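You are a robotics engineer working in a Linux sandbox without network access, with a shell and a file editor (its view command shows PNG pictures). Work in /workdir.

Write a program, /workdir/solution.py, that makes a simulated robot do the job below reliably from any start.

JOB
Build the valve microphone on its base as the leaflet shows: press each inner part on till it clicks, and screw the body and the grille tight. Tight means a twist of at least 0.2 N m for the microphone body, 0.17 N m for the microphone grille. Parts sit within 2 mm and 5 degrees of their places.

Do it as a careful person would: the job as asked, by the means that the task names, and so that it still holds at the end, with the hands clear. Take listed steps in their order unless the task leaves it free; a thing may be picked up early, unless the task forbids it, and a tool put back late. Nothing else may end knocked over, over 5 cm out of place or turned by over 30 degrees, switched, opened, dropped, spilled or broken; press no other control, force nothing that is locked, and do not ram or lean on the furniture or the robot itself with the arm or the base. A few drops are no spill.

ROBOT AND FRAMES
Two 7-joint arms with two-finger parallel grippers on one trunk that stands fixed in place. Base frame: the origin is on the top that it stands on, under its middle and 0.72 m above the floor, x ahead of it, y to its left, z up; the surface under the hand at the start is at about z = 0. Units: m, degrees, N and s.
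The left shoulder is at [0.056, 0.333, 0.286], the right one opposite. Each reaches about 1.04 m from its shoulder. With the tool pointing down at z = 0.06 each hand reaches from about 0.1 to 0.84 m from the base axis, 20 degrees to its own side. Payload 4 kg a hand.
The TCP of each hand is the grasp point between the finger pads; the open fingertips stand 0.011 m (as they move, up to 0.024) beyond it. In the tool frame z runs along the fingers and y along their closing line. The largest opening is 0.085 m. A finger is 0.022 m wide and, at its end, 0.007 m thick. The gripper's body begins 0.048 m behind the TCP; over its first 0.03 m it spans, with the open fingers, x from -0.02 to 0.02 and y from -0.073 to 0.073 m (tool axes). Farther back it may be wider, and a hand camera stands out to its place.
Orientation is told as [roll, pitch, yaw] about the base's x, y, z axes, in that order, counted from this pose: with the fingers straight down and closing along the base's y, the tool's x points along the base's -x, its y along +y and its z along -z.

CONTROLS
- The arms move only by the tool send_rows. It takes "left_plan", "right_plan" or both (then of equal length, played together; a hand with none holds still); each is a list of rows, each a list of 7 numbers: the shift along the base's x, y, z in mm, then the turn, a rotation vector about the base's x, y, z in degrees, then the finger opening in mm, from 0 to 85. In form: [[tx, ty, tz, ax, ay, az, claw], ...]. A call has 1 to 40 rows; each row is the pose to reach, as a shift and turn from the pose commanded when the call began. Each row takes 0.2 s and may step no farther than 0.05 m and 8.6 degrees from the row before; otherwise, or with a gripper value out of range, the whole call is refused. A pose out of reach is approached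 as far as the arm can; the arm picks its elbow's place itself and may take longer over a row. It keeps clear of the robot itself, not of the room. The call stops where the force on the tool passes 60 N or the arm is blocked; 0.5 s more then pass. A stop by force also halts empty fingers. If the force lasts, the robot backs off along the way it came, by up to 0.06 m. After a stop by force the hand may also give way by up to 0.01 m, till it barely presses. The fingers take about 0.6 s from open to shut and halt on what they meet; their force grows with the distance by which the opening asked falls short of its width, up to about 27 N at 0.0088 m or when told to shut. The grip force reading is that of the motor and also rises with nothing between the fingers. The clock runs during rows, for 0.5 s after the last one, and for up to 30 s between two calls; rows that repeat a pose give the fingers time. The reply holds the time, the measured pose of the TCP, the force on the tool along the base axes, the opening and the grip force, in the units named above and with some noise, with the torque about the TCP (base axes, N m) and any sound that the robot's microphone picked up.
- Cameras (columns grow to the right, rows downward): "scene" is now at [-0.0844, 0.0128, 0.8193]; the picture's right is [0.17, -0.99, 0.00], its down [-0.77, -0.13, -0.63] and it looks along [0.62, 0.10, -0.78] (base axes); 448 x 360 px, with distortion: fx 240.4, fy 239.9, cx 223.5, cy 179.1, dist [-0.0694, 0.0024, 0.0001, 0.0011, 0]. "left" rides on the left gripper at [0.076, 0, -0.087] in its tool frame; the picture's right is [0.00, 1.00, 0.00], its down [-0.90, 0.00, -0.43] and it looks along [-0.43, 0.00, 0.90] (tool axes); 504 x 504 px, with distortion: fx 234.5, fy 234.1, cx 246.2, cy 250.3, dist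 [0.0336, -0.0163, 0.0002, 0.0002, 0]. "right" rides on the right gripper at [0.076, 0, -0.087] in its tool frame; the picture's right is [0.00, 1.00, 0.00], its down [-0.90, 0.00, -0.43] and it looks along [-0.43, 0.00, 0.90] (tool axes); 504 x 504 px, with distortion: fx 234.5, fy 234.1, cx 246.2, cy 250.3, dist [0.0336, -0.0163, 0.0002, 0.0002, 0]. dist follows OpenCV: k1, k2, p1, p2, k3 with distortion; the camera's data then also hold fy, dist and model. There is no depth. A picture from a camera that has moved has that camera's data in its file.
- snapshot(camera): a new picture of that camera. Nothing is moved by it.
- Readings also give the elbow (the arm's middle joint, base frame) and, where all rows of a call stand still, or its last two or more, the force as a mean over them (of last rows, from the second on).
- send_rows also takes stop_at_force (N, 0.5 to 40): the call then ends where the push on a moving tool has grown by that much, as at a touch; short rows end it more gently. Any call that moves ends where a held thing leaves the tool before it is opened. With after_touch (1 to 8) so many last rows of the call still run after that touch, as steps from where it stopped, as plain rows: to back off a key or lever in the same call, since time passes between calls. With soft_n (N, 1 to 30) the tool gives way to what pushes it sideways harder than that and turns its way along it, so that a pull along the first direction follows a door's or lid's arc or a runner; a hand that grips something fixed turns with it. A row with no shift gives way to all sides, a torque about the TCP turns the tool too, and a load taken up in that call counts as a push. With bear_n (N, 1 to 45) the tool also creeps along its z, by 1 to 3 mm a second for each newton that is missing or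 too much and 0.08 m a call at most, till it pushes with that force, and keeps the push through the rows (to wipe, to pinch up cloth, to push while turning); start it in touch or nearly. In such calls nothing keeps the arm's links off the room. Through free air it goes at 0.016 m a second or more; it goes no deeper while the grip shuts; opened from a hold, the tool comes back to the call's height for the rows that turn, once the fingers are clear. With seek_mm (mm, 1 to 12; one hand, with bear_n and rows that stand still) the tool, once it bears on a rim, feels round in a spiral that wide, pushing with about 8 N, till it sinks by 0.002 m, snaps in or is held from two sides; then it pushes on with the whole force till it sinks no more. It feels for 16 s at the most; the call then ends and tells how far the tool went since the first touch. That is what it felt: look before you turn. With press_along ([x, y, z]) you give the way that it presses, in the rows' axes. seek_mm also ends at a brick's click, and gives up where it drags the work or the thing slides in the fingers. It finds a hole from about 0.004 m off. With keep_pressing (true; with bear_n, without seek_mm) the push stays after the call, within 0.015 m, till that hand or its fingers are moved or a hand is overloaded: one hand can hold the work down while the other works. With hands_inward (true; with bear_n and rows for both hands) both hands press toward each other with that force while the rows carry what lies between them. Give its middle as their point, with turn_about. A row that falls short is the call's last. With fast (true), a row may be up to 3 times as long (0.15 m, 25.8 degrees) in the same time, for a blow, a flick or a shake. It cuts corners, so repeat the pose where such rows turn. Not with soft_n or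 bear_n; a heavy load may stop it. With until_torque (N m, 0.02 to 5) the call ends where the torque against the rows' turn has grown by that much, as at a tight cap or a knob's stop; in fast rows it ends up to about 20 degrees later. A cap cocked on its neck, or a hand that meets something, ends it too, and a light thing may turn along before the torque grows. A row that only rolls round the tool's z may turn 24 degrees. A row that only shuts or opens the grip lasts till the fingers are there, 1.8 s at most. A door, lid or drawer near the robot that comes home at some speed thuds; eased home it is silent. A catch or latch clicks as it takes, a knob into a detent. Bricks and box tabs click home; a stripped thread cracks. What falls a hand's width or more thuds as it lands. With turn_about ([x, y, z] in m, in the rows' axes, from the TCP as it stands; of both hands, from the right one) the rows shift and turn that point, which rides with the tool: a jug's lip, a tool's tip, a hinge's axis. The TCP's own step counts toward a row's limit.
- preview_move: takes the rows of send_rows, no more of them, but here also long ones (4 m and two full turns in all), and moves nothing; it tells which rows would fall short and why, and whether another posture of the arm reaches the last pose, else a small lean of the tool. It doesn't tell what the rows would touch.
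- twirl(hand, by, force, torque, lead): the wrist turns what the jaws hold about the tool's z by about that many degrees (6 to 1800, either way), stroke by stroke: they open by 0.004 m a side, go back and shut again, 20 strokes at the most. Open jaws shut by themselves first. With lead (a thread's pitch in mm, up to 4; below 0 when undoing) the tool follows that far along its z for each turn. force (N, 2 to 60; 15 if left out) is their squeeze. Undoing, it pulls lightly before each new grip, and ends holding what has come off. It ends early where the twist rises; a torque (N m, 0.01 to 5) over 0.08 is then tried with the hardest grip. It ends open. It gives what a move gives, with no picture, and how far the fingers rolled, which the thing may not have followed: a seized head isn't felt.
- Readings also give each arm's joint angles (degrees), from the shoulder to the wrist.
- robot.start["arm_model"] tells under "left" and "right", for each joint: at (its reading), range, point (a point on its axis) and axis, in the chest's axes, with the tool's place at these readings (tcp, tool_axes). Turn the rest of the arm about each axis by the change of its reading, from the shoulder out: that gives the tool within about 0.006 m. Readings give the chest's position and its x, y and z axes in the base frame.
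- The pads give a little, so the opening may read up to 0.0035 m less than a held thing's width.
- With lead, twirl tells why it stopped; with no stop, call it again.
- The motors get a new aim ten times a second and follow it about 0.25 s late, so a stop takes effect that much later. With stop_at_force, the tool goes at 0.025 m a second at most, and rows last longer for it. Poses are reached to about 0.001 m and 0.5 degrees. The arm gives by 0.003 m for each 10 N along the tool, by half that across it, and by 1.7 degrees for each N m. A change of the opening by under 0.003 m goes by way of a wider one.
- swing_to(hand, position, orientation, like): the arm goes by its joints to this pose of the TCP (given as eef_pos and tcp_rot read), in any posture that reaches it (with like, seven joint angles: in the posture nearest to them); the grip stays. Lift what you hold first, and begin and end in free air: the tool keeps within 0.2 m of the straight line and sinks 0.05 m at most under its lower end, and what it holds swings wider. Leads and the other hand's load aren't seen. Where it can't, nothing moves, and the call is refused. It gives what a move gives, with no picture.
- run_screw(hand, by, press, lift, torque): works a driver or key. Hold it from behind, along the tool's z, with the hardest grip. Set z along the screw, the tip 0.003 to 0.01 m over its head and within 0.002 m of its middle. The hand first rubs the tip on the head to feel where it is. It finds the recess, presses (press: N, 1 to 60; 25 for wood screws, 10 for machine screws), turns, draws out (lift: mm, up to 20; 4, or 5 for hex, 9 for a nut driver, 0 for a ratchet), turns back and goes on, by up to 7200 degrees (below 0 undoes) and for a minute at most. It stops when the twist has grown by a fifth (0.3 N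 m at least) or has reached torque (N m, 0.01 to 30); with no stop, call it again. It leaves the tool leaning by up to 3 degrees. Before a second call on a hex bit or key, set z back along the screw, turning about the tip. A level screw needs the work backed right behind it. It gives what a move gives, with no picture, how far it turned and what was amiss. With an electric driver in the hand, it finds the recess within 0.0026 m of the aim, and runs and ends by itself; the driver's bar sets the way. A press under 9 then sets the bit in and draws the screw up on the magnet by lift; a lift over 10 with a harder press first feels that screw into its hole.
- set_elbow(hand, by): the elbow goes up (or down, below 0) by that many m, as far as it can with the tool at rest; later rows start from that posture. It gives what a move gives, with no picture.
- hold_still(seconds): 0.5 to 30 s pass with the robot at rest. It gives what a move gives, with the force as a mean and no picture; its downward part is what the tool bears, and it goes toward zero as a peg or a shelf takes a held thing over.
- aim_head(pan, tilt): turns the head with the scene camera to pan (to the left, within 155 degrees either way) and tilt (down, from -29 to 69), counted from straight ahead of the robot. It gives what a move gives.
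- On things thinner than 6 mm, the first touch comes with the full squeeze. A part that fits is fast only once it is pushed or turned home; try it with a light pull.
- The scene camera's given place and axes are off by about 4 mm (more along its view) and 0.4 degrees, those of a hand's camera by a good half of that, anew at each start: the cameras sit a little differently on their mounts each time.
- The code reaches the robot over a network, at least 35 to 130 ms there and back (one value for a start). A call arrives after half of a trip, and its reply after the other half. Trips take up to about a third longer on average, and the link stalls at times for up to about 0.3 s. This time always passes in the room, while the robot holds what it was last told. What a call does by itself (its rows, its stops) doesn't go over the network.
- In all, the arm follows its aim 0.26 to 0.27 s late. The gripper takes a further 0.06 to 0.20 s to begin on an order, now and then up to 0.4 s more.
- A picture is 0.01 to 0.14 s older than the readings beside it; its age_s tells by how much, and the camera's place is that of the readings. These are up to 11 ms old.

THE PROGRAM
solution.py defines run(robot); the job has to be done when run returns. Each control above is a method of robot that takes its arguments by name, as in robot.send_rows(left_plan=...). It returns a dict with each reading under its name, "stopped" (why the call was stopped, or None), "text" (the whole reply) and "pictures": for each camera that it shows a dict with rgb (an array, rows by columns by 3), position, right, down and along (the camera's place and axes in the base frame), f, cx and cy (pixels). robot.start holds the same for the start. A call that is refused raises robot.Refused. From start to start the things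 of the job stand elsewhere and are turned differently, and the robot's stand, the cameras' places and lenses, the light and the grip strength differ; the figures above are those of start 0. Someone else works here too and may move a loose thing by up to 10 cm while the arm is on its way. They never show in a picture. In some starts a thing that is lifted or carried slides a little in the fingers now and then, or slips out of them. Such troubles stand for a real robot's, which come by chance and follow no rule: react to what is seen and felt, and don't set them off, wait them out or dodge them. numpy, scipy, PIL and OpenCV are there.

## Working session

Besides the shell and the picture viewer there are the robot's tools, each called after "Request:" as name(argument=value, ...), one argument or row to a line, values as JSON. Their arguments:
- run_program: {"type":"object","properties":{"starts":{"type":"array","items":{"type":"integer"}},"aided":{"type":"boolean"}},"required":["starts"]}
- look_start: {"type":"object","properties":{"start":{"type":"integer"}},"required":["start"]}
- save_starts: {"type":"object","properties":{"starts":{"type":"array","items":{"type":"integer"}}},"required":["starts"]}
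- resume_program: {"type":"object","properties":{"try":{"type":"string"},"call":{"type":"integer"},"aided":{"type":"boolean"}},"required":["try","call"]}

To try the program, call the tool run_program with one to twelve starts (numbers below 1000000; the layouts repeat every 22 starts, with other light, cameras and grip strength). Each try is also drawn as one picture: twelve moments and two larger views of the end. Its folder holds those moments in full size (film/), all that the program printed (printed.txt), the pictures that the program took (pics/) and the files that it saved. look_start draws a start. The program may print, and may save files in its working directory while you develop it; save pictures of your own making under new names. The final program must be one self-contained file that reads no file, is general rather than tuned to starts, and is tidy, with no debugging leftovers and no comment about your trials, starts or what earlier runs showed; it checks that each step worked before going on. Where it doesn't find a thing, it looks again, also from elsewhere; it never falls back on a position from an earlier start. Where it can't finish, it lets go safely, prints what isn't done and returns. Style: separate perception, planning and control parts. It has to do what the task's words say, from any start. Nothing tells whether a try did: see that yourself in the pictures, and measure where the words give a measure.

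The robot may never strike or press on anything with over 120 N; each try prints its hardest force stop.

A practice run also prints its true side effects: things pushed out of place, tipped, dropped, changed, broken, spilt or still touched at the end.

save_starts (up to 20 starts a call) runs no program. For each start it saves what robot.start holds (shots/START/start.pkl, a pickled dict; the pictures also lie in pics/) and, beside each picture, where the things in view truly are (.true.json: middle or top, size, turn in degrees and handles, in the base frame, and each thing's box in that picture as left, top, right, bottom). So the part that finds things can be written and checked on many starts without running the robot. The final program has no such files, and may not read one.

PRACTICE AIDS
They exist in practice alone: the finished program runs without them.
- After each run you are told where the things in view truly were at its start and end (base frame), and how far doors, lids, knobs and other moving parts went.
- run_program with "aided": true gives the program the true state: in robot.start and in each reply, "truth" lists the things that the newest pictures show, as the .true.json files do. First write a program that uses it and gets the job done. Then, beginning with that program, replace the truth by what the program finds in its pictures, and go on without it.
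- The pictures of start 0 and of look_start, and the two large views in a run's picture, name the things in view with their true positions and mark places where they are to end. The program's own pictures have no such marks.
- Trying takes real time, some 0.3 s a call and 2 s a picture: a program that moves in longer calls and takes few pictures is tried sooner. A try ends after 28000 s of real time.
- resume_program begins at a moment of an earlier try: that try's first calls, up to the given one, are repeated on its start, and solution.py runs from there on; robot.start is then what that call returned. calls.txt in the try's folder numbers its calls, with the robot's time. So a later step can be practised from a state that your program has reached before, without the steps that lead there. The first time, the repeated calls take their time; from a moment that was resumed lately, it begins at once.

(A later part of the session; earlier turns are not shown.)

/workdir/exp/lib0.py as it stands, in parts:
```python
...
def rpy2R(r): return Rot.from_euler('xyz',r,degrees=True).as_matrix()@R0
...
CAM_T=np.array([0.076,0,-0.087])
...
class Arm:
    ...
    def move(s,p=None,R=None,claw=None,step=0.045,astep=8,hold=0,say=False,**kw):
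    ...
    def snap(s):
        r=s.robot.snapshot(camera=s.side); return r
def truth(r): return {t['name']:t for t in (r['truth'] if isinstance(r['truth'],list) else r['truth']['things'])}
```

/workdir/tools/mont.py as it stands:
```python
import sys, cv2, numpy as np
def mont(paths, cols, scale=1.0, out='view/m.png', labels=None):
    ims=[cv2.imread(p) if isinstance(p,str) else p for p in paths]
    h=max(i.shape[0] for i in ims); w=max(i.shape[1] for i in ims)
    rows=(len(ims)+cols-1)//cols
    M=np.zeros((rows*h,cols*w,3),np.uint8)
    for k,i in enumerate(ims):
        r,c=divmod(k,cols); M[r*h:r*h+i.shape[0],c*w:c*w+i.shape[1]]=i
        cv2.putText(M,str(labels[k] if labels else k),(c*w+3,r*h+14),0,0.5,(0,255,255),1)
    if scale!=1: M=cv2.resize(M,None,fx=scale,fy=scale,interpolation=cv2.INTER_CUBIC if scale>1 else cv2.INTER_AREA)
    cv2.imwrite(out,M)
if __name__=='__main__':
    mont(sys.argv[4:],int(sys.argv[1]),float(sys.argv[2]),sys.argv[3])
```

View /workdir/view/a.png

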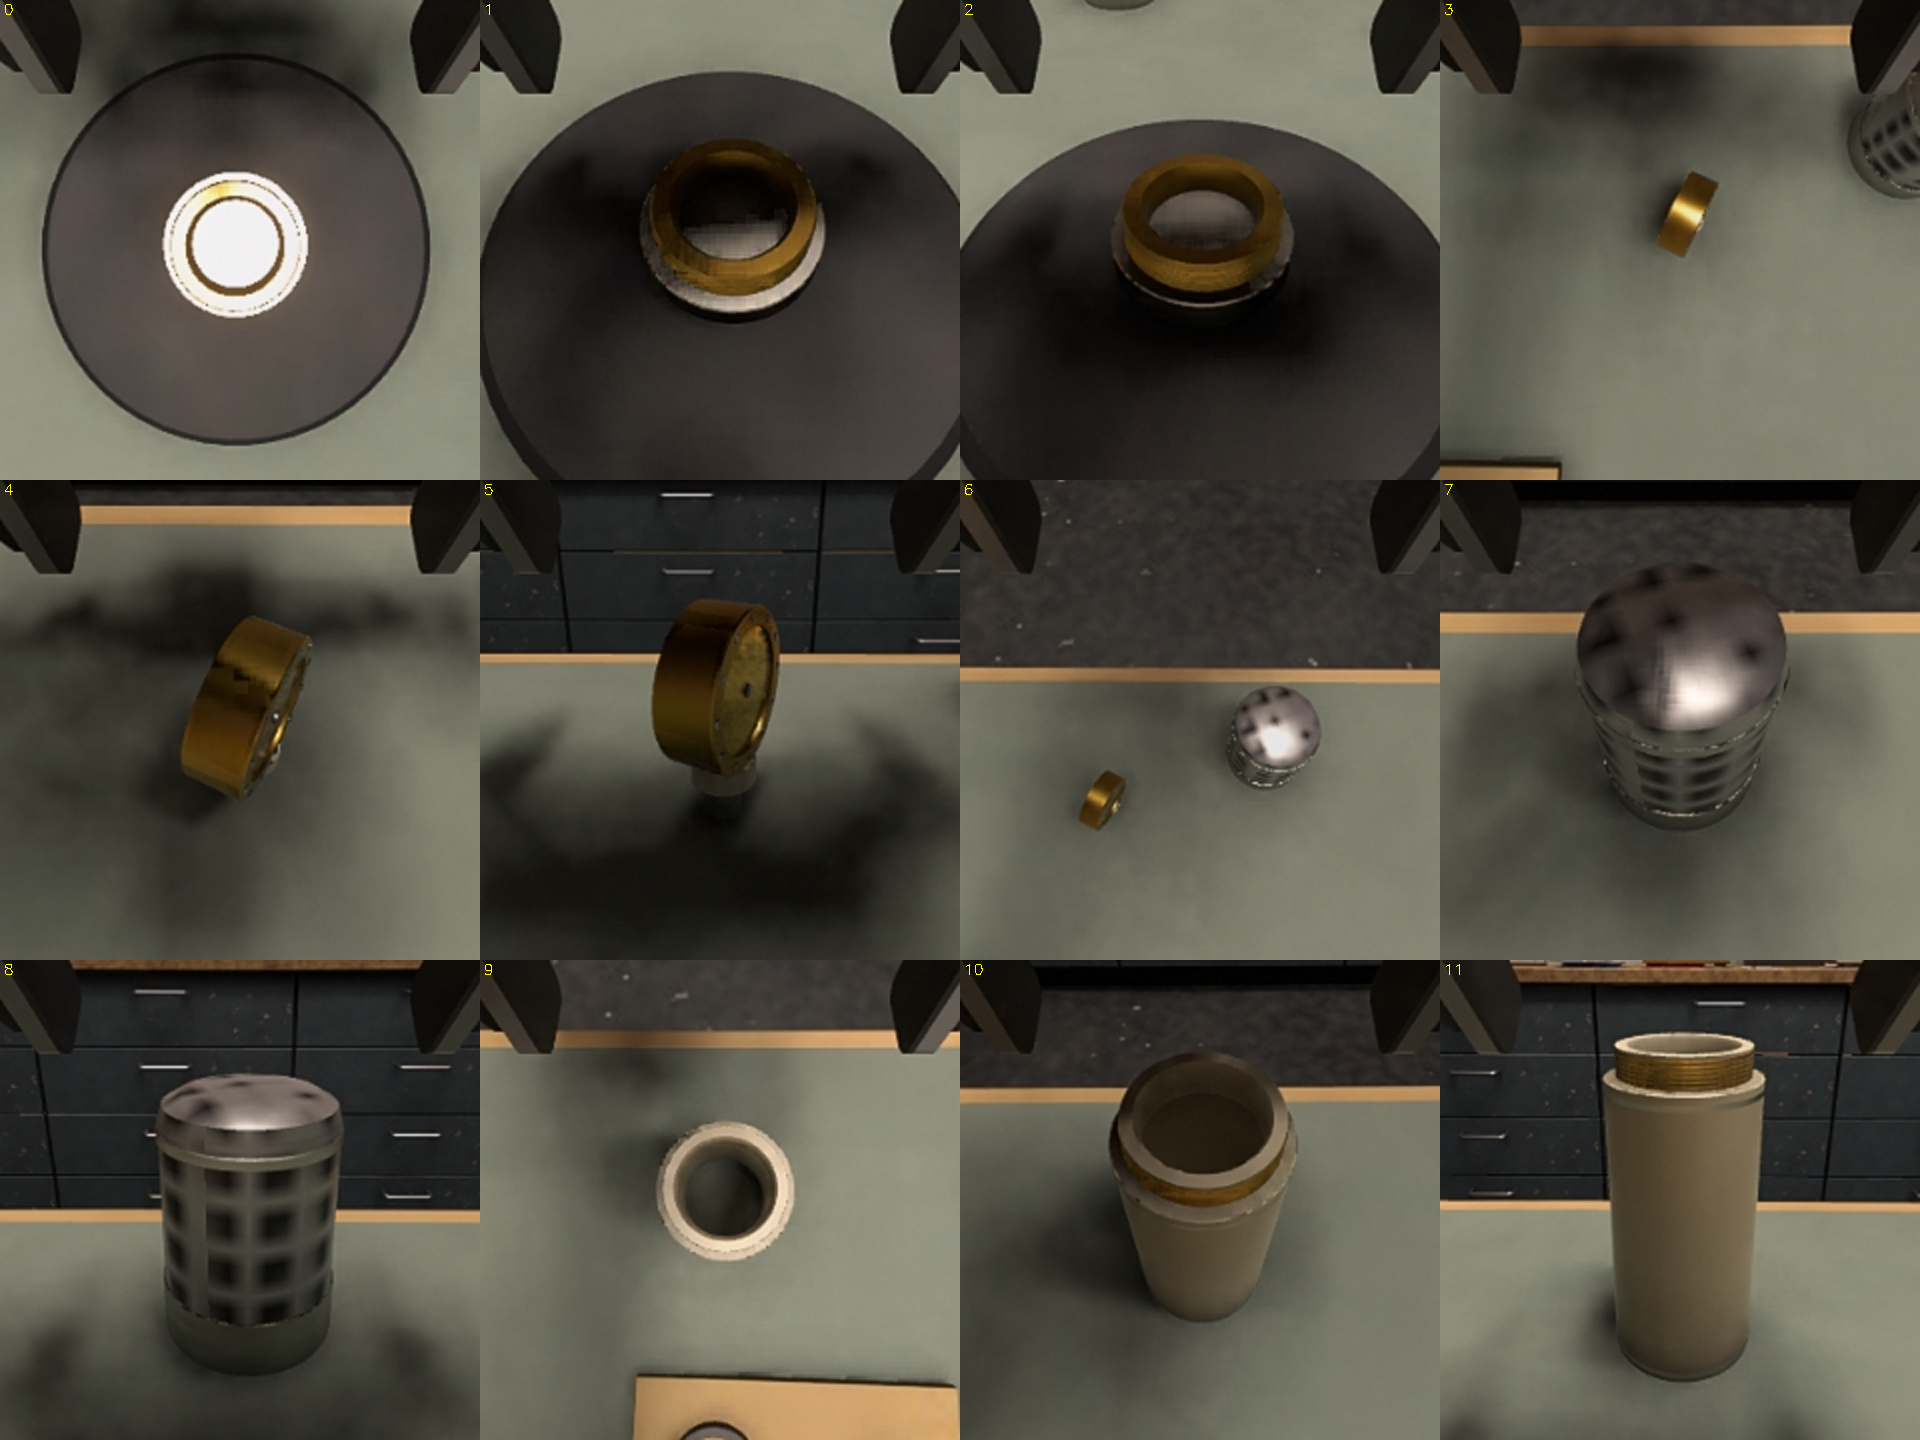

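View /workdir/view/b.png

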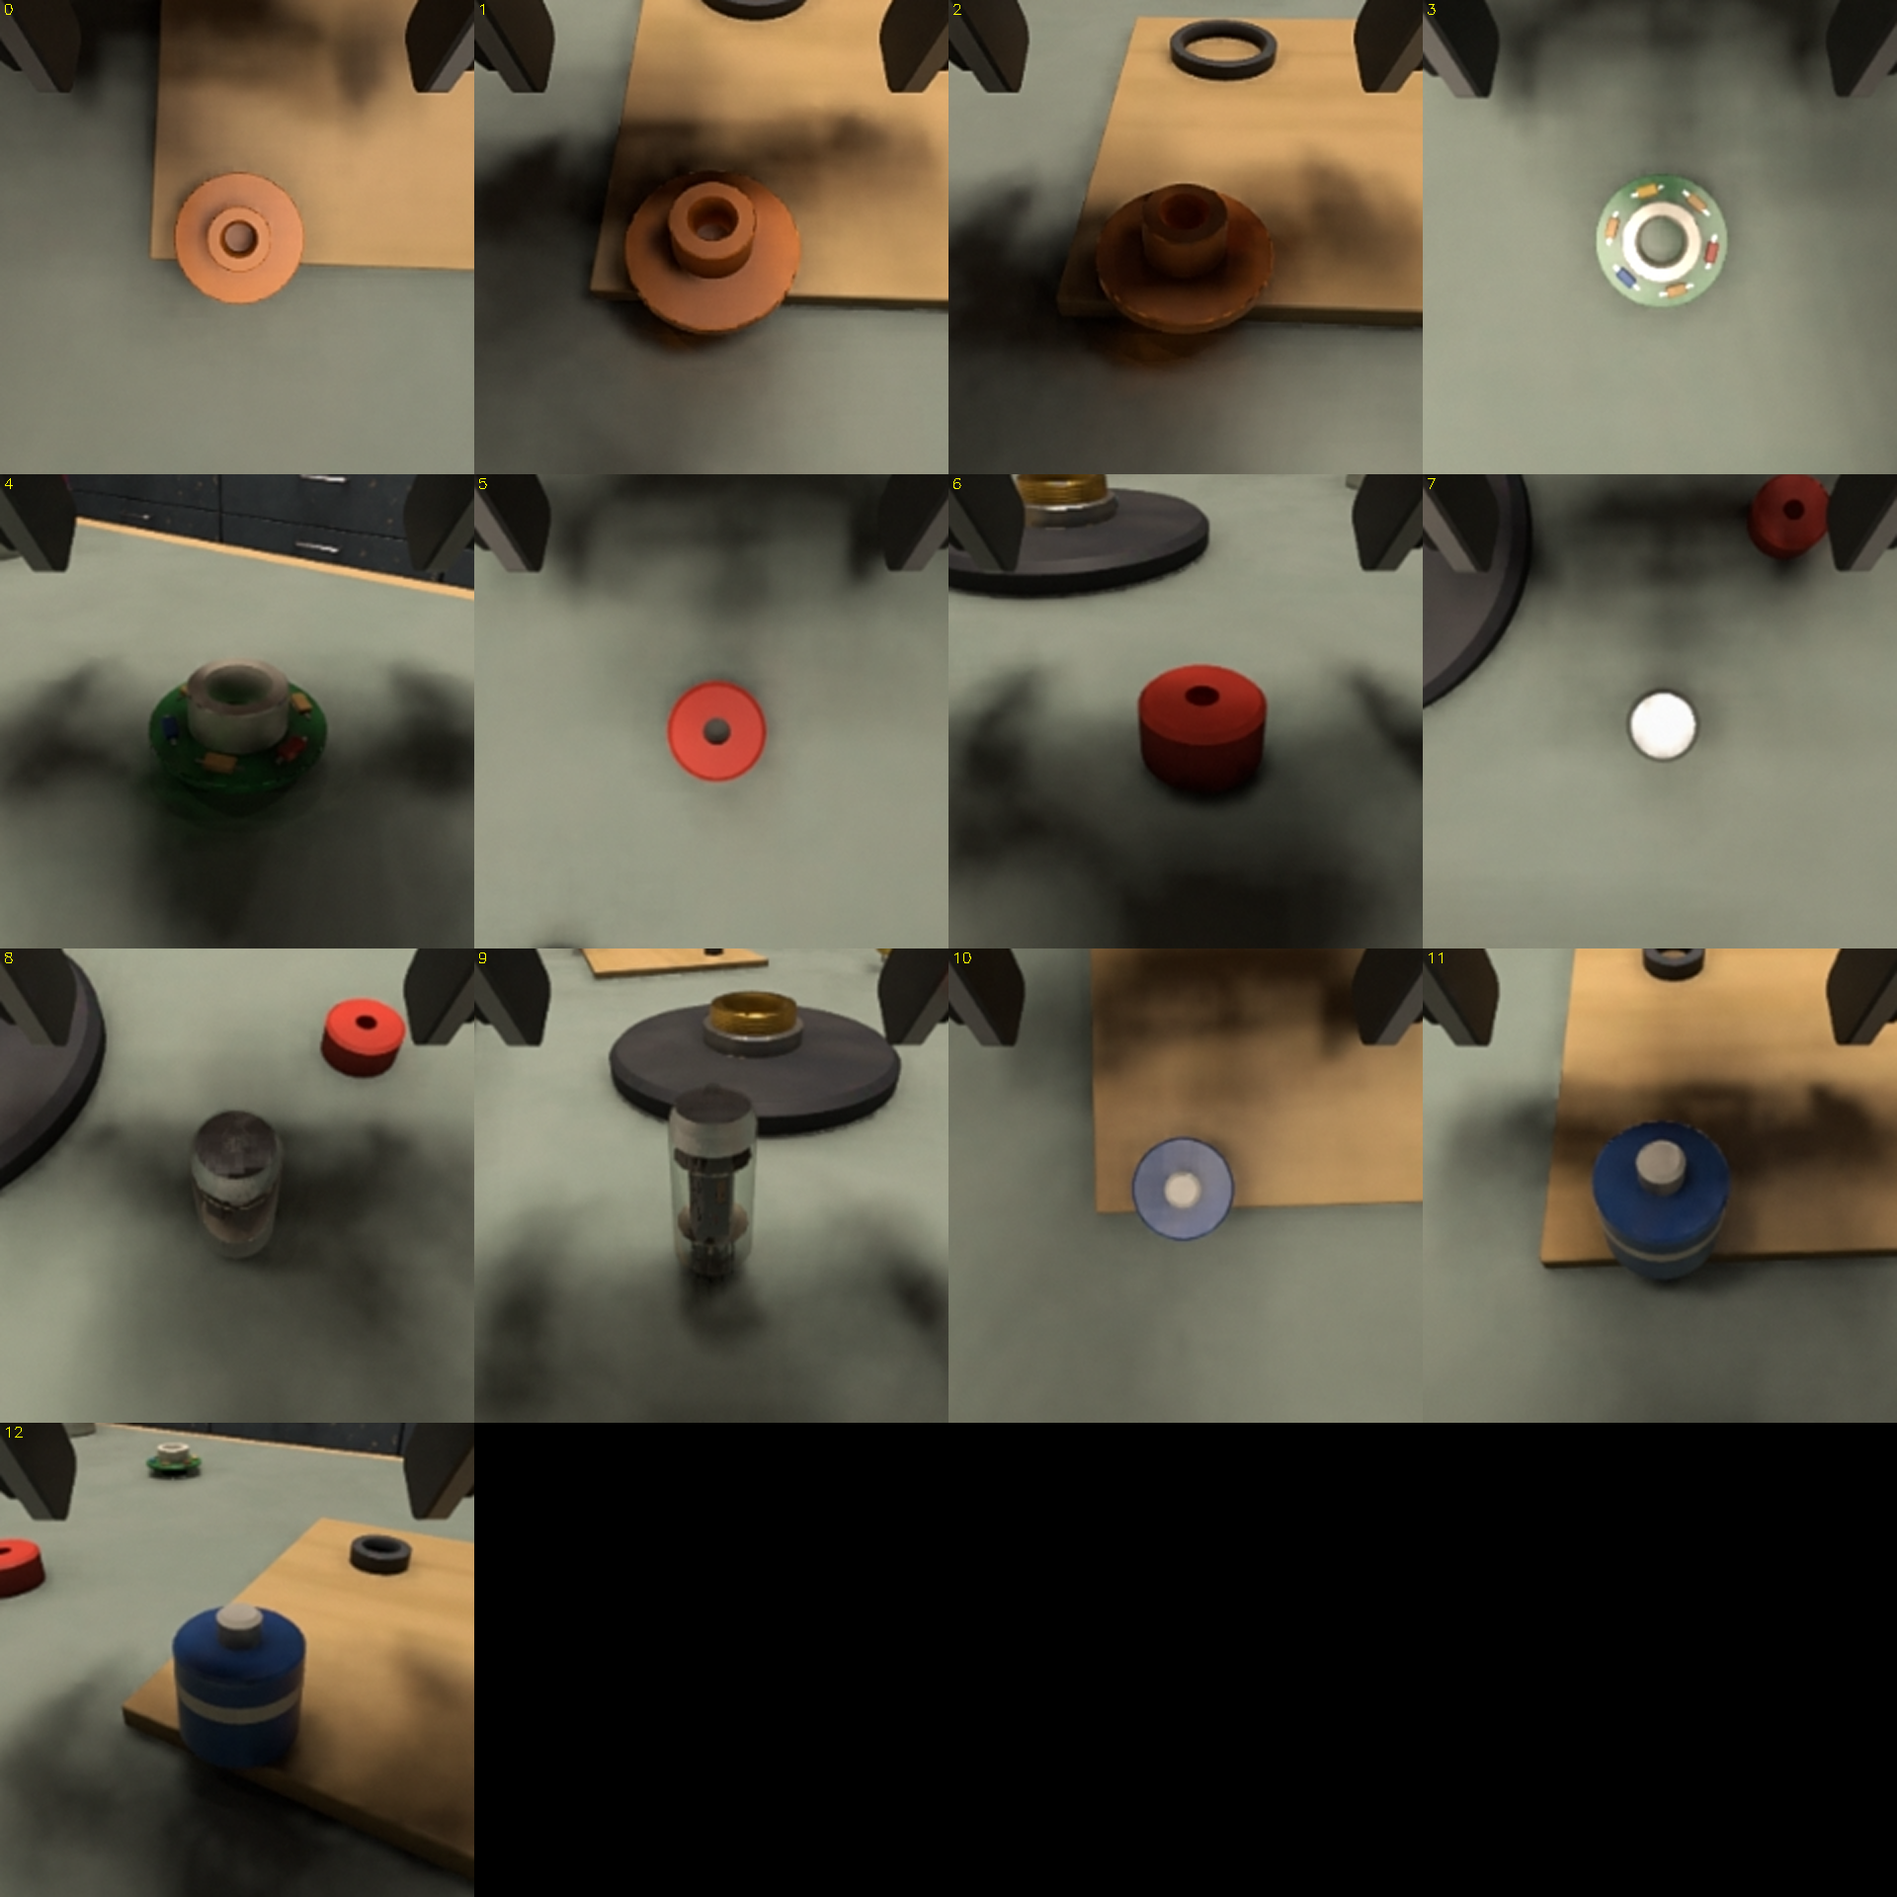

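```bash
cd /workdir; cat > exp/e3.py <<'EOF'
def run(robot):
    T=truth(robot.start)
    L=Arm(robot,'left'); Rr=Arm(robot,'right')
    log=[]
    P=np.array([0.60,-0.12,0.25])
    def camto(A,cam,pitch,yaw):
        R=rpy2R([0,pitch,yaw]); return A.move(np.array(cam)-R@CAM_T,R,hold=2)
    Rr.move([0.5,-0.3,0.3])
    L.move([0.55,0.2,0.32]); 
    r=camto(L,P+[0,0.18,-0.03],-64.5,-90); print(r['text'])
    # finger geometry
    Rr.move(P,rpy2R([0,0,90]))
    for c in (85,60,52,41,30,21,10,0):
        r=Rr.move(claw=c,hold=4); s=L.snap(); log.append(('fingers%d'%c,s['pictures']['left'],Rr.p,Rr.R,r['right_opening'])); print(c,r['right_opening'],r['right_grasp_force'])
    for n,w,zt in [('output transformer',30,0.014),('round circuit board',23,0.012),('microphone valve',21,0.03),('valve damper',29,0.005),('microphone grille',52,0.04),('microphone capsule',14,0.028)]:
        t=T[n]; c=np.array(t['centre']); z0=t['foot_top_z'][0]
        yaw=90 if 'capsule' not in n else t['yaw']
        Rr.move([c[0],c[1],0.2],rpy2R([0,0,yaw]),claw=w+20)
        g=np.array([c[0],c[1],z0+zt+0.023])
        Rr.move(g+[0,0,0.03]); Rr.move(g,step=0.01,hold=1)
        r=Rr.move(claw=0,hold=4); print(n,r['right_opening'],r['right_grasp_force'],r['right_wrist_force'],r['right_eef_pos'])
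        Rr.move([c[0],c[1],0.2]); r=Rr.move(P,rpy2R([0,0,90]),hold=5); print(r['right_wrist_force'],r['right_opening'])
        s=L.snap(); log.append((n,s['pictures']['left'],Rr.p,Rr.R,truth(s).get(n)))
        s=Rr.snap(); log.append((n,s['pictures']['right'],Rr.p,Rr.R,truth(s).get(n)))
        Rr.move(P+[0,-0.02,0],rpy2R([0,-60,90]),hold=2)
        s=L.snap(); log.append((n,s['pictures']['left'],Rr.p,Rr.R,truth(s).get(n)))
        Rr.move([c[0],c[1],0.2],rpy2R([0,0,yaw])); Rr.move(g+[0,0,0.02]); Rr.move(g,step=0.01,hold=1); Rr.move(claw=w+20,hold=3); Rr.move([c[0],c[1],0.2])
    pickle.dump(log,open('log.pkl','wb'))
EOF
cat exp/lib0.py exp/e3.py > solution.py
```

```text
(no output)
```

Request:
run_program(
  starts=[11],
  aided=true,
)

```text
start 11: the program ran to its end; ended at 122 s after 110 calls; force stops 0; side effects: none; picture: runs/005_start11/film.png
truly, at the start (base frame, m): microphone base middle [0.43, -0.059, 0.018], turned 87.0 degrees; output transformer middle [0.408, -0.363, 0.026], turned 61.0 degrees; round circuit board middle [0.613, -0.188, 0.01], turned -164.0 degrees; microphone valve middle [0.362, -0.184, 0.027], turned 62.0 degrees; valve damper middle [0.437, -0.232, 0.008], turned 127.0 degrees; microphone body middle [0.645, 0.281, 0.057], turned -126.0 degrees; capsule mount middle [0.389, 0.302, 0.02], turned 59.0 degrees; microphone capsule middle [0.647, 0.106, 0.024], turned -26.0 degrees; microphone grille middle [0.684, 0.001, 0.037], turned 110.0 degrees; microphone shell board middle [0.464, 0.245, 0.01], turned 89.0 degrees; microphone insides board middle [0.481, -0.409, 0.009], turned 92.0 degrees; microphone leaflet middle [0.185, 0.003, 0.133], turned 87.0 degrees
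truly, at the end (base frame, m): microphone base middle [0.43, -0.059, 0.018], turned 87.0 degrees; output transformer middle [0.407, -0.363, 0.026], turned 69.0 degrees; round circuit board middle [0.613, -0.188, 0.01], turned -164.0 degrees; microphone valve middle [0.36, -0.184, 0.027], turned 57.0 degrees; valve damper middle [0.437, -0.232, 0.008], turned 127.0 degrees; microphone body middle [0.645, 0.281, 0.057], turned -126.0 degrees; capsule mount middle [0.389, 0.302, 0.02], turned 59.0 degrees; microphone capsule middle [0.647, 0.106, 0.024], turned -26.0 degrees; microphone grille middle [0.684, 0.001, 0.037], turned 110.0 degrees; microphone shell board middle [0.464, 0.245, 0.01], turned 89.0 degrees
 -130.4, 91.0, 89.7, 78.3, 175.4]
left_elbow: [0.4573, 0.4654, 0.2435]
left hand out of reach, approached as far as the arm can: row 12 (row 12: joint 7 at its end (1 is at the shoulder); short by 0.02 m and 8.0 degrees)
right_eef_pos: [0.5012, -0.3, 0.302]
right_tcp_rot: [0.0, 0.0, -0.1]
right_wrist_force: [0.5, -0.2, 0.4]
right_moment: [-0.01, -0.01, -0.01]
right_opening: 0.0852
right_grasp_force: 0.2
right_joint angles: [-30.9, 28.1, -55.3, 83.2, 23.1, 80.7, 155.0]
right_elbow: [0.2234, -0.4342, 0.661]
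left joints allow a turn about the tool's z of: [0.0, -350.0]
chest position: [-0.0001, -0.0, 0.2858]
chest axes: [[1.0, 0.0, 0.0], [0.0, 1.0, 0.0], [0.0, 0.0, 1.0]]
head pan, tilt: [7.5, 50.6]
85 0.0852 0.1
60 0.0598 0.0
52 0.0517 0.0
41 0.0415 0.0
30 0.0299 0.0
21 0.0211 0.1
10 0.0101 0.1
0 0.0 20.7
output transformer 0.03 26.3 [0.0, 0.1, -0.2] [0.41, -0.3617, 0.0472]
[0.1, -1.1, -0.8] 0.03
round circuit board 0.0 19.0 [0.0, -0.1, -0.1] [0.4749, -0.3011, 0.1517]
[0.7, 0.5, 0.1] 0.0
microphone valve 0.0206 26.1 [0.4, 0.4, 0.3] [0.3649, -0.1847, 0.0517]
[-0.2, -0.1, -0.1] 0.0206
valve damper 0.0 21.8 [0.2, 0.4, -0.2] [0.426, -0.225, 0.1032]
[-0.1, 0.4, 0.7] 0.0
microphone grille 0.0 21.9 [-0.2, 0.3, -0.3] [0.4472, -0.2111, 0.1522]
[-0.4, 0.0, -0.2] 0.0
microphone capsule 0.0 20.3 [-11.8, -30.0, -7.5] [0.6006, 0.0019, 0.1833]
[10.2, 0.1, -13.9] 0.0
MOVE right [0.647 0.106 0.2  ] {} 
 time_s: 115.7
left_eef_pos: [0.6075, 0.0264, 0.2703]
left_tcp_rot: [-22.9, -51.3, -52.1]
left_wrist_force: [2.5, 0.8, -3.5]
left_moment: [-0.12, 0.25, -0.29]
left_opening: 0.0856
left_grasp_force: 0.1
left_joint angles: [-18.2, 97.6, -132.9, 86.9, 86.7, 79.1, 177.6]
left_elbow: [0.4527, 0.4751, 0.2344]
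right_eef_pos: [0.6229, 0.0083, 0.2161]
right_tcp_rot: [0.8, 2.5, -4.8]
right_wrist_force: [-1.9, -4.2, 3.5]
right_moment: [0.83, -0.19, 0.46]
right_opening: 0.0
right_grasp_force: 20.4
right_joint angles: [17.2, 71.1, -91.3, 30.5, 78.6, 107.7, 125.2]
right_elbow: [0.4435, -0.2207, 0.4276]
right hand out of reach, approached as far as the arm can: row 11 (row 11: joint 4 at its end (1 is at the shoulder); short by 0.013 m and 6.0 degrees)
right joints allow a turn about the tool's z of: [300.0, -50.0]
chest position: [-0.0001, -0.0, 0.2858]
chest axes: [[1.0, -0.0001, 0.0], [0.0001, 1.0, 0.0001], [0.0, -0.0001, 1.0]]
head pan, tilt: [7.5, 50.6]
stops so far: 1
stopped in row 11 (right hand): the arm was blocked (hand on the other arm); the commanded pose is now the measured one
```

```bash
cd /workdir; python3 - <<'EOF'
import sys; sys.path.insert(0,'tools')
from mont import mont
import cv2,glob,pickle,numpy as np
log=pickle.load(open('runs/005_start11/log.pkl','rb'))
ims=[log[i][1]['rgb'][:,:,::-1] for i in (0,4,8,9,10,14,15,16)]
mont(ims,4,0.9,'view/a.png')
EOF
head -30 runs/005_start11/printed.txt | cut -c1-200
```

```text
time_s: 5.5
left_eef_pos: [0.5882, 0.005, 0.2651]
left_tcp_rot: [-14.8, -50.9, -59.8]
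left_wrist_force: [0.0, 0.3, 1.4]
left_moment: [0.03, 0.01, 0.01]
left_opening: 0.0849
left_grasp_force: 0.0
left_joint angles: [-16.7, 96.1, -130.4, 91.0, 89.7, 78.3, 175.4]
left_elbow: [0.4573, 0.4654, 0.2435]
left hand out of reach, approached as far as the arm can: row 12 (row 12: joint 7 at its end (1 is at the shoulder); short by 0.02 m and 8.0 degrees)
right_eef_pos: [0.5012, -0.3, 0.302]
right_tcp_rot: [0.0, 0.0, -0.1]
right_wrist_force: [0.5, -0.2, 0.4]
right_moment: [-0.01, -0.01, -0.01]
right_opening: 0.0852
right_grasp_force: 0.2
right_joint angles: [-30.9, 28.1, -55.3, 83.2, 23.1, 80.7, 155.0]
right_elbow: [0.2234, -0.4342, 0.661]
left joints allow a turn about the tool's z of: [0.0, -350.0]
chest position: [-0.0001, -0.0, 0.2858]
chest axes: [[1.0, 0.0, 0.0], [0.0, 1.0, 0.0], [0.0, 0.0, 1.0]]
head pan, tilt: [7.5, 50.6]
85 0.0852 0.1
60 0.0598 0.0
52 0.0517 0.0
41 0.0415 0.0
30 0.0299 0.0
21 0.0211 0.1
10 0.0101 0.1
0 0.0 20.7
```

View /workdir/view/a.png

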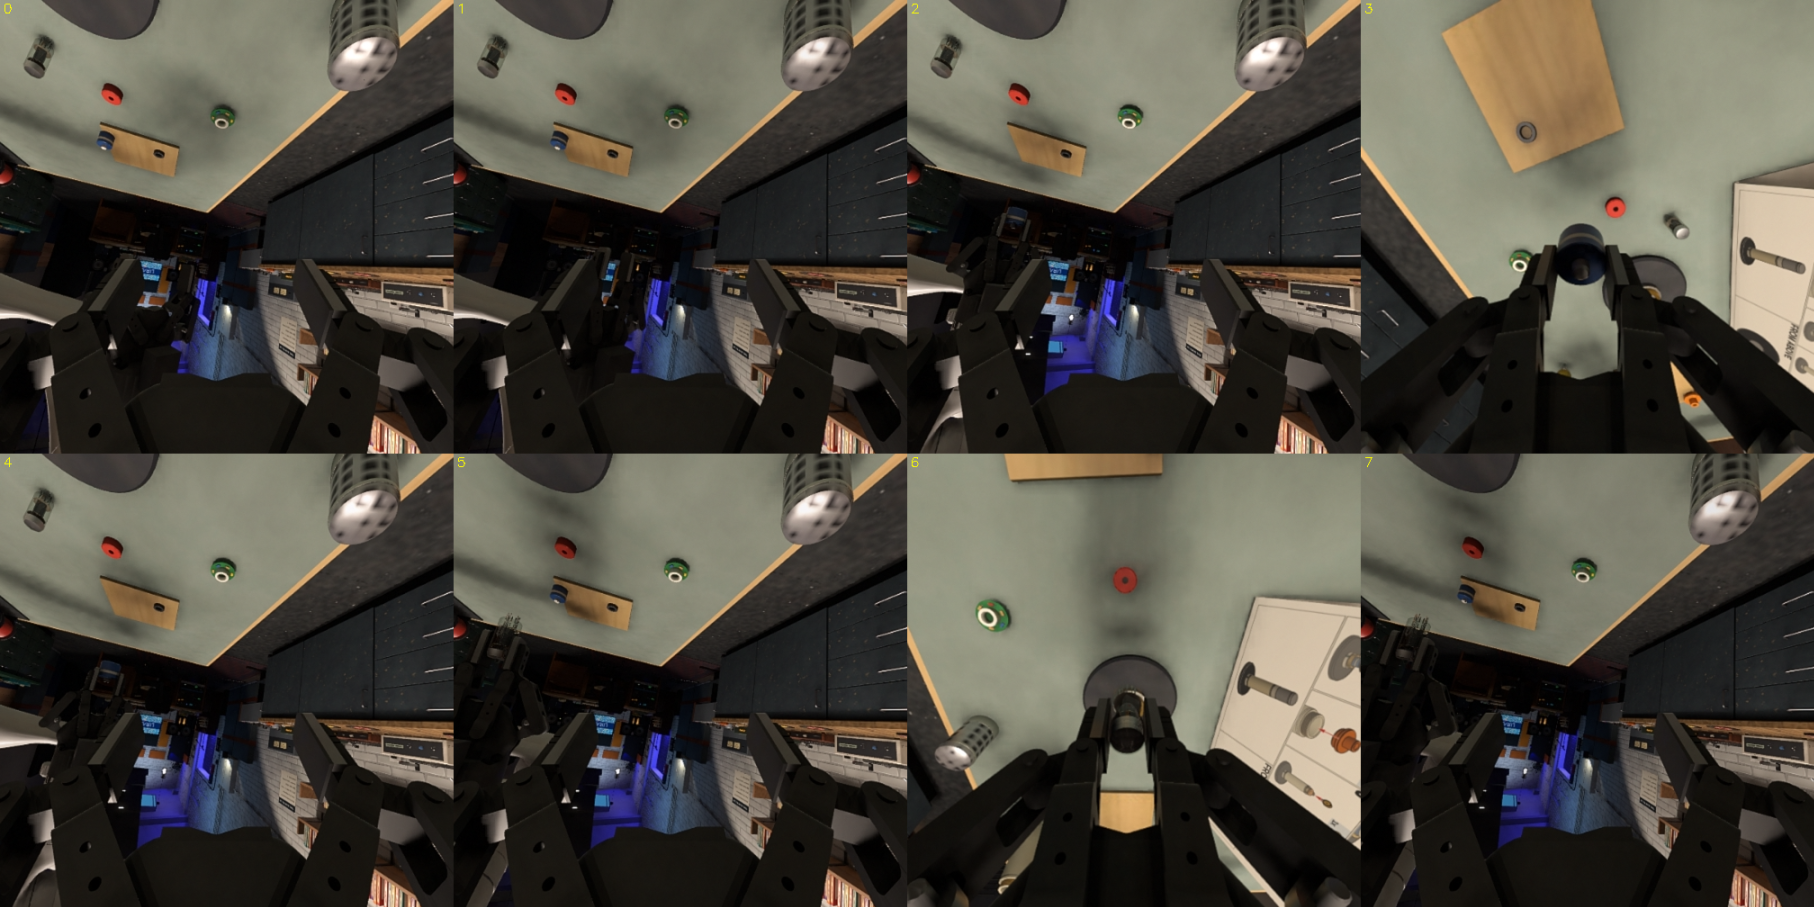

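```bash
cd /workdir; cat > exp/kin.py <<'EOF'
import numpy as np, pickle
from scipy.spatial.transform import Rotation as Rot
def zero_model(m):
    pts=np.array(m['point'],float); ax=np.array(m['axis'],float); ax/=np.linalg.norm(ax,axis=1)[:,None]
    tcp=np.array(m['tcp'],float); R=np.array(m['tool_axes'],float).T
    for j in range(6,-1,-1):
        Q=Rot.from_rotvec(-np.radians(m['at'][j])*ax[j]).as_matrix()
        pts[j+1:]=(pts[j+1:]-pts[j])@Q.T+pts[j]; ax[j+1:]=ax[j+1:]@Q.T
        tcp=Q@(tcp-pts[j])+pts[j]; R=Q@R
    return pts,ax,tcp,R
if __name__=='__main__':
    np.set_printoptions(precision=4,suppress=True)
    for s in (0,5):
        st=pickle.load(open(f'shots/{s}/start.pkl','rb'))
        for side in ('left','right'):
            pts,ax,tcp,R=zero_model(st['arm_model'][side]); print(side); print(np.c_[pts,ax]); print(tcp); print(R)
EOF
python3 exp/kin.py | head -50
cat > exp/lib0.py <<'EOF'
import numpy as np, cv2, json, pickle, time
from scipy.spatial.transform import Rotation as Rot
R0=np.diag([-1.,1,-1])
def rpy2R(r): return Rot.from_euler('xyz',r,degrees=True).as_matrix()@R0
def R2rpy(R): return Rot.from_matrix(R@R0.T).as_euler('xyz',degrees=True)
CAM_T=np.array([0.076,0,-0.087])
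STD=('time_s','left_','right_','chest','head pan','left joints','right joints')
QLOG=[]
def brief(r,side):
    extra=[l for l in r['text'].split('\n') if not l.startswith(STD)]
    keys={k:r[k] for k in r if not k.startswith(STD) and k not in('text','truth','pictures','stopped')}
    return f"t={r['time_s']} p={r[side+'_eef_pos']} rot={r[side+'_tcp_rot']} F={r[side+'_wrist_force']} M={r[side+'_moment']} o={r[side+'_opening']} g={r[side+'_grasp_force']} stopped={r['stopped']} {extra} {list(keys)}"
class Arm:
    def __init__(s,robot,side):
        s.robot=robot; s.side=side; s.update(robot.start); s.claw=min(85,s.open*1000)
    def update(s,r):
        s.r=r; k=s.side
        s.p=np.array(r[k+'_eef_pos']); s.R=rpy2R(r[k+'_tcp_rot']); s.open=r[k+'_opening']; s.F=np.array(r[k+'_wrist_force']); s.M=np.array(r[k+'_moment']); s.q=r[k+'_joint angles']
        QLOG.append((k,s.p,s.R,s.q,r['time_s']))
    def rows(s,p,R,claw,step=0.045,astep=8,hold=0):
        d=p-s.p; rv=Rot.from_matrix(R@s.R.T).as_rotvec(degrees=True)
        n=max(1,int(np.ceil(np.linalg.norm(d)/step)),int(np.ceil(np.linalg.norm(rv)/astep)))
        rows=[[*(d*1000*i/n),*(rv*i/n),claw] for i in range(1,n+1)]
        rows+= [rows[-1]]*hold
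        return [[float(x) for x in r] for r in rows]
    def move(s,p=None,R=None,claw=None,step=0.045,astep=8,hold=0,say=None,**kw):
        p=s.p if p is None else np.array(p,float); R=s.R if R is None else R
        if claw is not None: s.claw=claw
        r=s.robot.send_rows(**{s.side+'_plan':s.rows(p,R,s.claw,step,astep,hold)},**kw)
        s.update(r)
        if say or any(not l.startswith(STD) for l in r['text'].split('\n')): print(say or 'move',s.side,np.round(p,4),kw,brief(r,s.side))
        return r
    def goto(s,p,R=None,**kw):
        s.move(p,R,**kw); return s.move(p,R)
    def call(s,name,**kw):
        r=getattr(s.robot,name)(**kw); s.update(r); print(name,kw,brief(r,s.side)); return r
    def swing(s,p,R,**kw):
        return s.call('swing_to',hand=s.side,position=[float(x) for x in p],orientation=[float(x) for x in R2rpy(R)],**kw)
    def snap(s):
        r=s.robot.snapshot(camera=s.side); return r
def truth(r): return {t['name']:t for t in r['truth']}
def tip(w): return 0.024-0.013*(max(w-10,0)/75)**2
EOF
cat > exp/e4.py <<'EOF'
def run(robot):
    T=truth(robot.start)
    L=Arm(robot,'left'); A=Arm(robot,'right')
    L.move([0.35,0.5,0.4])
    D=rpy2R([0,0,45])
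    A.move([0.53,-0.25,0.2],D)
    for c in (0,30,52,85):
        A.move([0.53,-0.25,0.032],D,claw=c,hold=2)
        A.move([0.53,-0.25,0.0],D,step=0.002,stop_at_force=3,say='touch%d'%c)
    A.move([0.53,-0.25,0.1],D)
    b=np.array(T['microphone base']['centre'][:2])
    for n,w,zt,zrim in [('output transformer',30,0.015,0.035),('round circuit board',41,0.005,0.056),('microphone valve',21,0.03,0.07),('valve damper',29,0.003,0.115)]:
        t=T[n]; c=np.array(t['centre']); z0=t['foot_top_z'][0]
        A.move([c[0],c[1],0.2],D,claw=w+20)
        g=np.array([c[0],c[1],z0+zt+tip(w)])
        A.goto(g+[0,0,0.04],D); A.move(g,D,step=0.01,hold=1)
        A.move(claw=0,hold=2,say='grip '+n); off=A.p[2]-z0
        A.move([c[0],c[1],0.2],D); A.move([*b,0.2],D)
        A.goto([*b,zrim+off+0.008],D); A.snap()
        A.move([*b,zrim+off-0.02],D,step=0.002,stop_at_force=3,say='touch'); print('  bottom at',A.p[2]-off)
        A.move(hold=5,bear_n=20,seek_mm=4,say='seek'); print('  bottom at',A.p[2]-off)
        s=A.snap(); print(truth(s).get(n),truth(s).get('microphone base'))
        A.move(claw=w+14,hold=2,say='open')
        A.move(A.p+[0,0,0.06],D); s=A.snap(); print(truth(s).get(n))
        A.move([*b,0.2],D)
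    pickle.dump(QLOG,open('q.pkl','wb'))
EOF
cat exp/lib0.py exp/e4.py > solution.py
```

```text
left
[[ 0.06    0.33   -0.1283  0.      0.     -1.    ]
 [ 0.06    0.3353  0.      0.      1.      0.    ]
 [ 0.06    0.3417  0.2104  0.0001  0.      1.    ]
 [ 0.06    0.3354  0.4208 -0.      1.      0.    ]
 [ 0.0599  0.329   0.6292  0.     -0.      1.    ]
 [ 0.06    0.3288  0.7351  0.      1.      0.0001]
 [ 0.0599  0.3287  0.9026  0.0001 -0.0001  1.    ]]
[0.0599 0.3287 1.0446]
[[-1.     -0.      0.0001]
 [ 0.     -1.     -0.0001]
 [ 0.0001 -0.0001  1.    ]]
right
[[ 0.06   -0.33   -0.1283  0.      0.      1.    ]
 [ 0.06   -0.3354  0.     -0.      1.      0.    ]
 [ 0.06   -0.3418  0.2104 -0.      0.     -1.    ]
 [ 0.06   -0.3354  0.4207 -0.      1.     -0.    ]
 [ 0.06   -0.329   0.6292 -0.0001 -0.     -1.    ]
 [ 0.06   -0.3288  0.7351 -0.      1.      0.    ]
 [ 0.06   -0.3286  0.9026 -0.0001  0.0001 -1.    ]]
[ 0.06   -0.3286  1.0446]
[[-1.     -0.0001  0.0001]
 [ 0.0001 -1.     -0.0001]
 [ 0.0001 -0.0001  1.    ]]
left
[[ 0.06    0.33   -0.1283  0.      0.     -1.    ]
 [ 0.06    0.3354  0.      0.      1.      0.    ]
 [ 0.06    0.3418  0.2104  0.     -0.      1.    ]
 [ 0.06    0.3354  0.4208  0.0001  1.     -0.    ]
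 [ 0.06    0.3291  0.6292  0.0001  0.0001  1.    ]
 [ 0.06    0.3289  0.7351  0.0001  1.      0.    ]
 [ 0.06    0.3287  0.9026  0.      0.      1.    ]]
[0.0601 0.3287 1.0446]
[[-1.     -0.0001  0.    ]
 [ 0.0001 -1.      0.    ]
 [ 0.      0.      1.    ]]
right
[[ 0.06   -0.33   -0.1283  0.      0.      1.    ]
 [ 0.06   -0.3353  0.      0.0001  1.      0.    ]
 [ 0.06   -0.3418  0.2105  0.      0.     -1.    ]
 [ 0.06   -0.3354  0.4208  0.0001  1.     -0.    ]
 [ 0.0599 -0.329   0.6293  0.     -0.     -1.    ]
 [ 0.06   -0.3289  0.7352  0.      1.     -0.    ]
 [ 0.06   -0.3286  0.9026  0.0001 -0.0001 -1.    ]]
[ 0.06   -0.3286  1.0447]
[[-1.     -0.0001 -0.0001]
 [ 0.0001 -1.      0.0001]
 [-0.0001  0.0001  1.    ]]
```

Request:
run_program(
  starts=[11],
  aided=true,
)

```text
start 11: the program ran to its end; ended at 118 s after 79 calls; force stops 0; side effects: none; picture: runs/006_start11/film.png
truly, at the start (base frame, m): microphone base middle [0.43, -0.059, 0.018], turned 87.0 degrees; output transformer middle [0.408, -0.363, 0.026], turned 61.0 degrees; round circuit board middle [0.613, -0.188, 0.01], turned -164.0 degrees; microphone valve middle [0.362, -0.184, 0.027], turned 62.0 degrees; valve damper middle [0.437, -0.232, 0.008], turned 127.0 degrees; microphone body middle [0.645, 0.281, 0.057], turned -126.0 degrees; capsule mount middle [0.389, 0.302, 0.02], turned 59.0 degrees; microphone capsule middle [0.647, 0.106, 0.024], turned -26.0 degrees; microphone grille middle [0.684, 0.001, 0.037], turned 110.0 degrees; microphone shell board middle [0.464, 0.245, 0.01], turned 89.0 degrees; microphone insides board middle [0.481, -0.409, 0.009], turned 92.0 degrees; microphone leaflet middle [0.185, 0.003, 0.133], turned 87.0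 degrees
truly, at the end (base frame, m): microphone base middle [0.43, -0.059, 0.018], turned 87.0 degrees; round circuit board middle [0.43, -0.059, 0.063], turned -165.0 degrees; microphone valve middle [0.43, -0.059, 0.093], turned 62.0 degrees; valve damper middle [0.43, -0.059, 0.115], turned 126.0 degrees; microphone body middle [0.645, 0.281, 0.057], turned -126.0 degrees; capsule mount middle [0.389, 0.302, 0.02], turned 59.0 degrees; microphone capsule middle [0.647, 0.106, 0.024], turned -26.0 degrees; microphone grille middle [0.684, 0.001, 0.037], turned 110.0 degrees; microphone leaflet middle [0.185, 0.003, 0.133], turned 87.0 degrees; microphone shell board middle [0.464, 0.245, 0.01], turned 89.0 degrees; microphone insides board middle [0.48, -0.409, 0.009], turned 92.0 degrees
z': [0.065, 0.118]} {'name': 'microphone base', 'centre': [0.43, -0.059, 0.018], 'size': [0.15, 0.15, 0.035], 'yaw': 87.0, 'tilt': 0, 'foot_top_z': [0.0, 0.035]}
open right [ 0.4302 -0.0583  0.1183] {} t=87.1 p=[0.4302, -0.0583, 0.1183] rot=[0.1, -0.1, 45.1] F=[0.5, 0.3, -0.7] M=[-0.02, -0.01, -0.03] o=0.0357 g=0.0 stopped=None [] []
{'name': 'microphone valve', 'centre': [0.43, -0.059, 0.091], 'size': [0.021, 0.021, 0.053], 'yaw': 63.0, 'tilt': 0, 'foot_top_z': [0.065, 0.118]}
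grip valve damper right [ 0.4364 -0.2314  0.0262] {} t=98.4 p=[0.4366, -0.2318, 0.0262] rot=[0.2, -0.1, 45.1] F=[0.1, -0.5, -0.9] M=[-0.02, 0.0, -0.03] o=0.0289 g=26.6 stopped=None [] []
touch right [ 0.43   -0.059   0.1212] {'stop_at_force': 3} t=106.4 p=[0.4297, -0.0584, 0.1315] rot=[0.0, -0.2, 45.0] F=[-0.2, -0.9, -1.3] M=[0.08, 0.14, 0.03] o=0.0289 g=26.8 stopped=stopped in row 13 (right hand): the force on the tool changed by as much as was asked; the commanded pose now lies on the row's line, as far along as the tool got ['heard: snap', "stopped in row 13 (right hand): the force on the tool changed by as much as was asked; the commanded pose now lies on the row's line, as far along as the tool got"] ['heard', 'stopped in row 13 (right hand)']
  bottom at 0.1053
seek right [ 0.4297 -0.0584  0.1315] {'bear_n': 20, 'seek_mm': 4} t=114.4 p=[0.4285, -0.0623, 0.132] rot=[0.3, -1.3, 45.0] F=[0.3, -0.6, 1.5] M=[0.01, 0.01, 0.0] o=0.0289 g=26.4 stopped=stopped in row 6 (right hand): it sank and bears again, or is held from two sides; the commanded pose is now the measured one ['the right tool went since the first touch: [-0.0014, -0.004, 0.0003]', 'heard: pop', 'stopped in row 6 (right hand): it sank and bears again, or is held from two sides; the commanded pose is now the measured one'] ['the right tool went since the first touch', 'heard', 'stopped in row 6 (right hand)']
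  bottom at 0.1058
{'name': 'valve damper', 'centre': [0.429, -0.062, 0.114], 'size': [0.029, 0.029, 0.015], 'yaw': 126.0, 'tilt': 2, 'foot_top_z': [0.106, 0.123]} {'name': 'microphone base', 'centre': [0.43, -0.059, 0.018], 'size': [0.15, 0.15, 0.035], 'yaw': 87.0, 'tilt': 0, 'foot_top_z': [0.0, 0.035]}
open right [ 0.4285 -0.0623  0.132 ] {} t=116.2 p=[0.4283, -0.0626, 0.1315] rot=[0.3, -1.3, 45.0] F=[1.2, -0.4, -0.1] M=[0.0, -0.02, 0.02] o=0.0424 g=0.0 stopped=None [] []
{'name': 'valve damper', 'centre': [0.43, -0.059, 0.115], 'size': [0.029, 0.029, 0.015], 'yaw': 126.0, 'tilt': 0, 'foot_top_z': [0.107, 0.122]}
```

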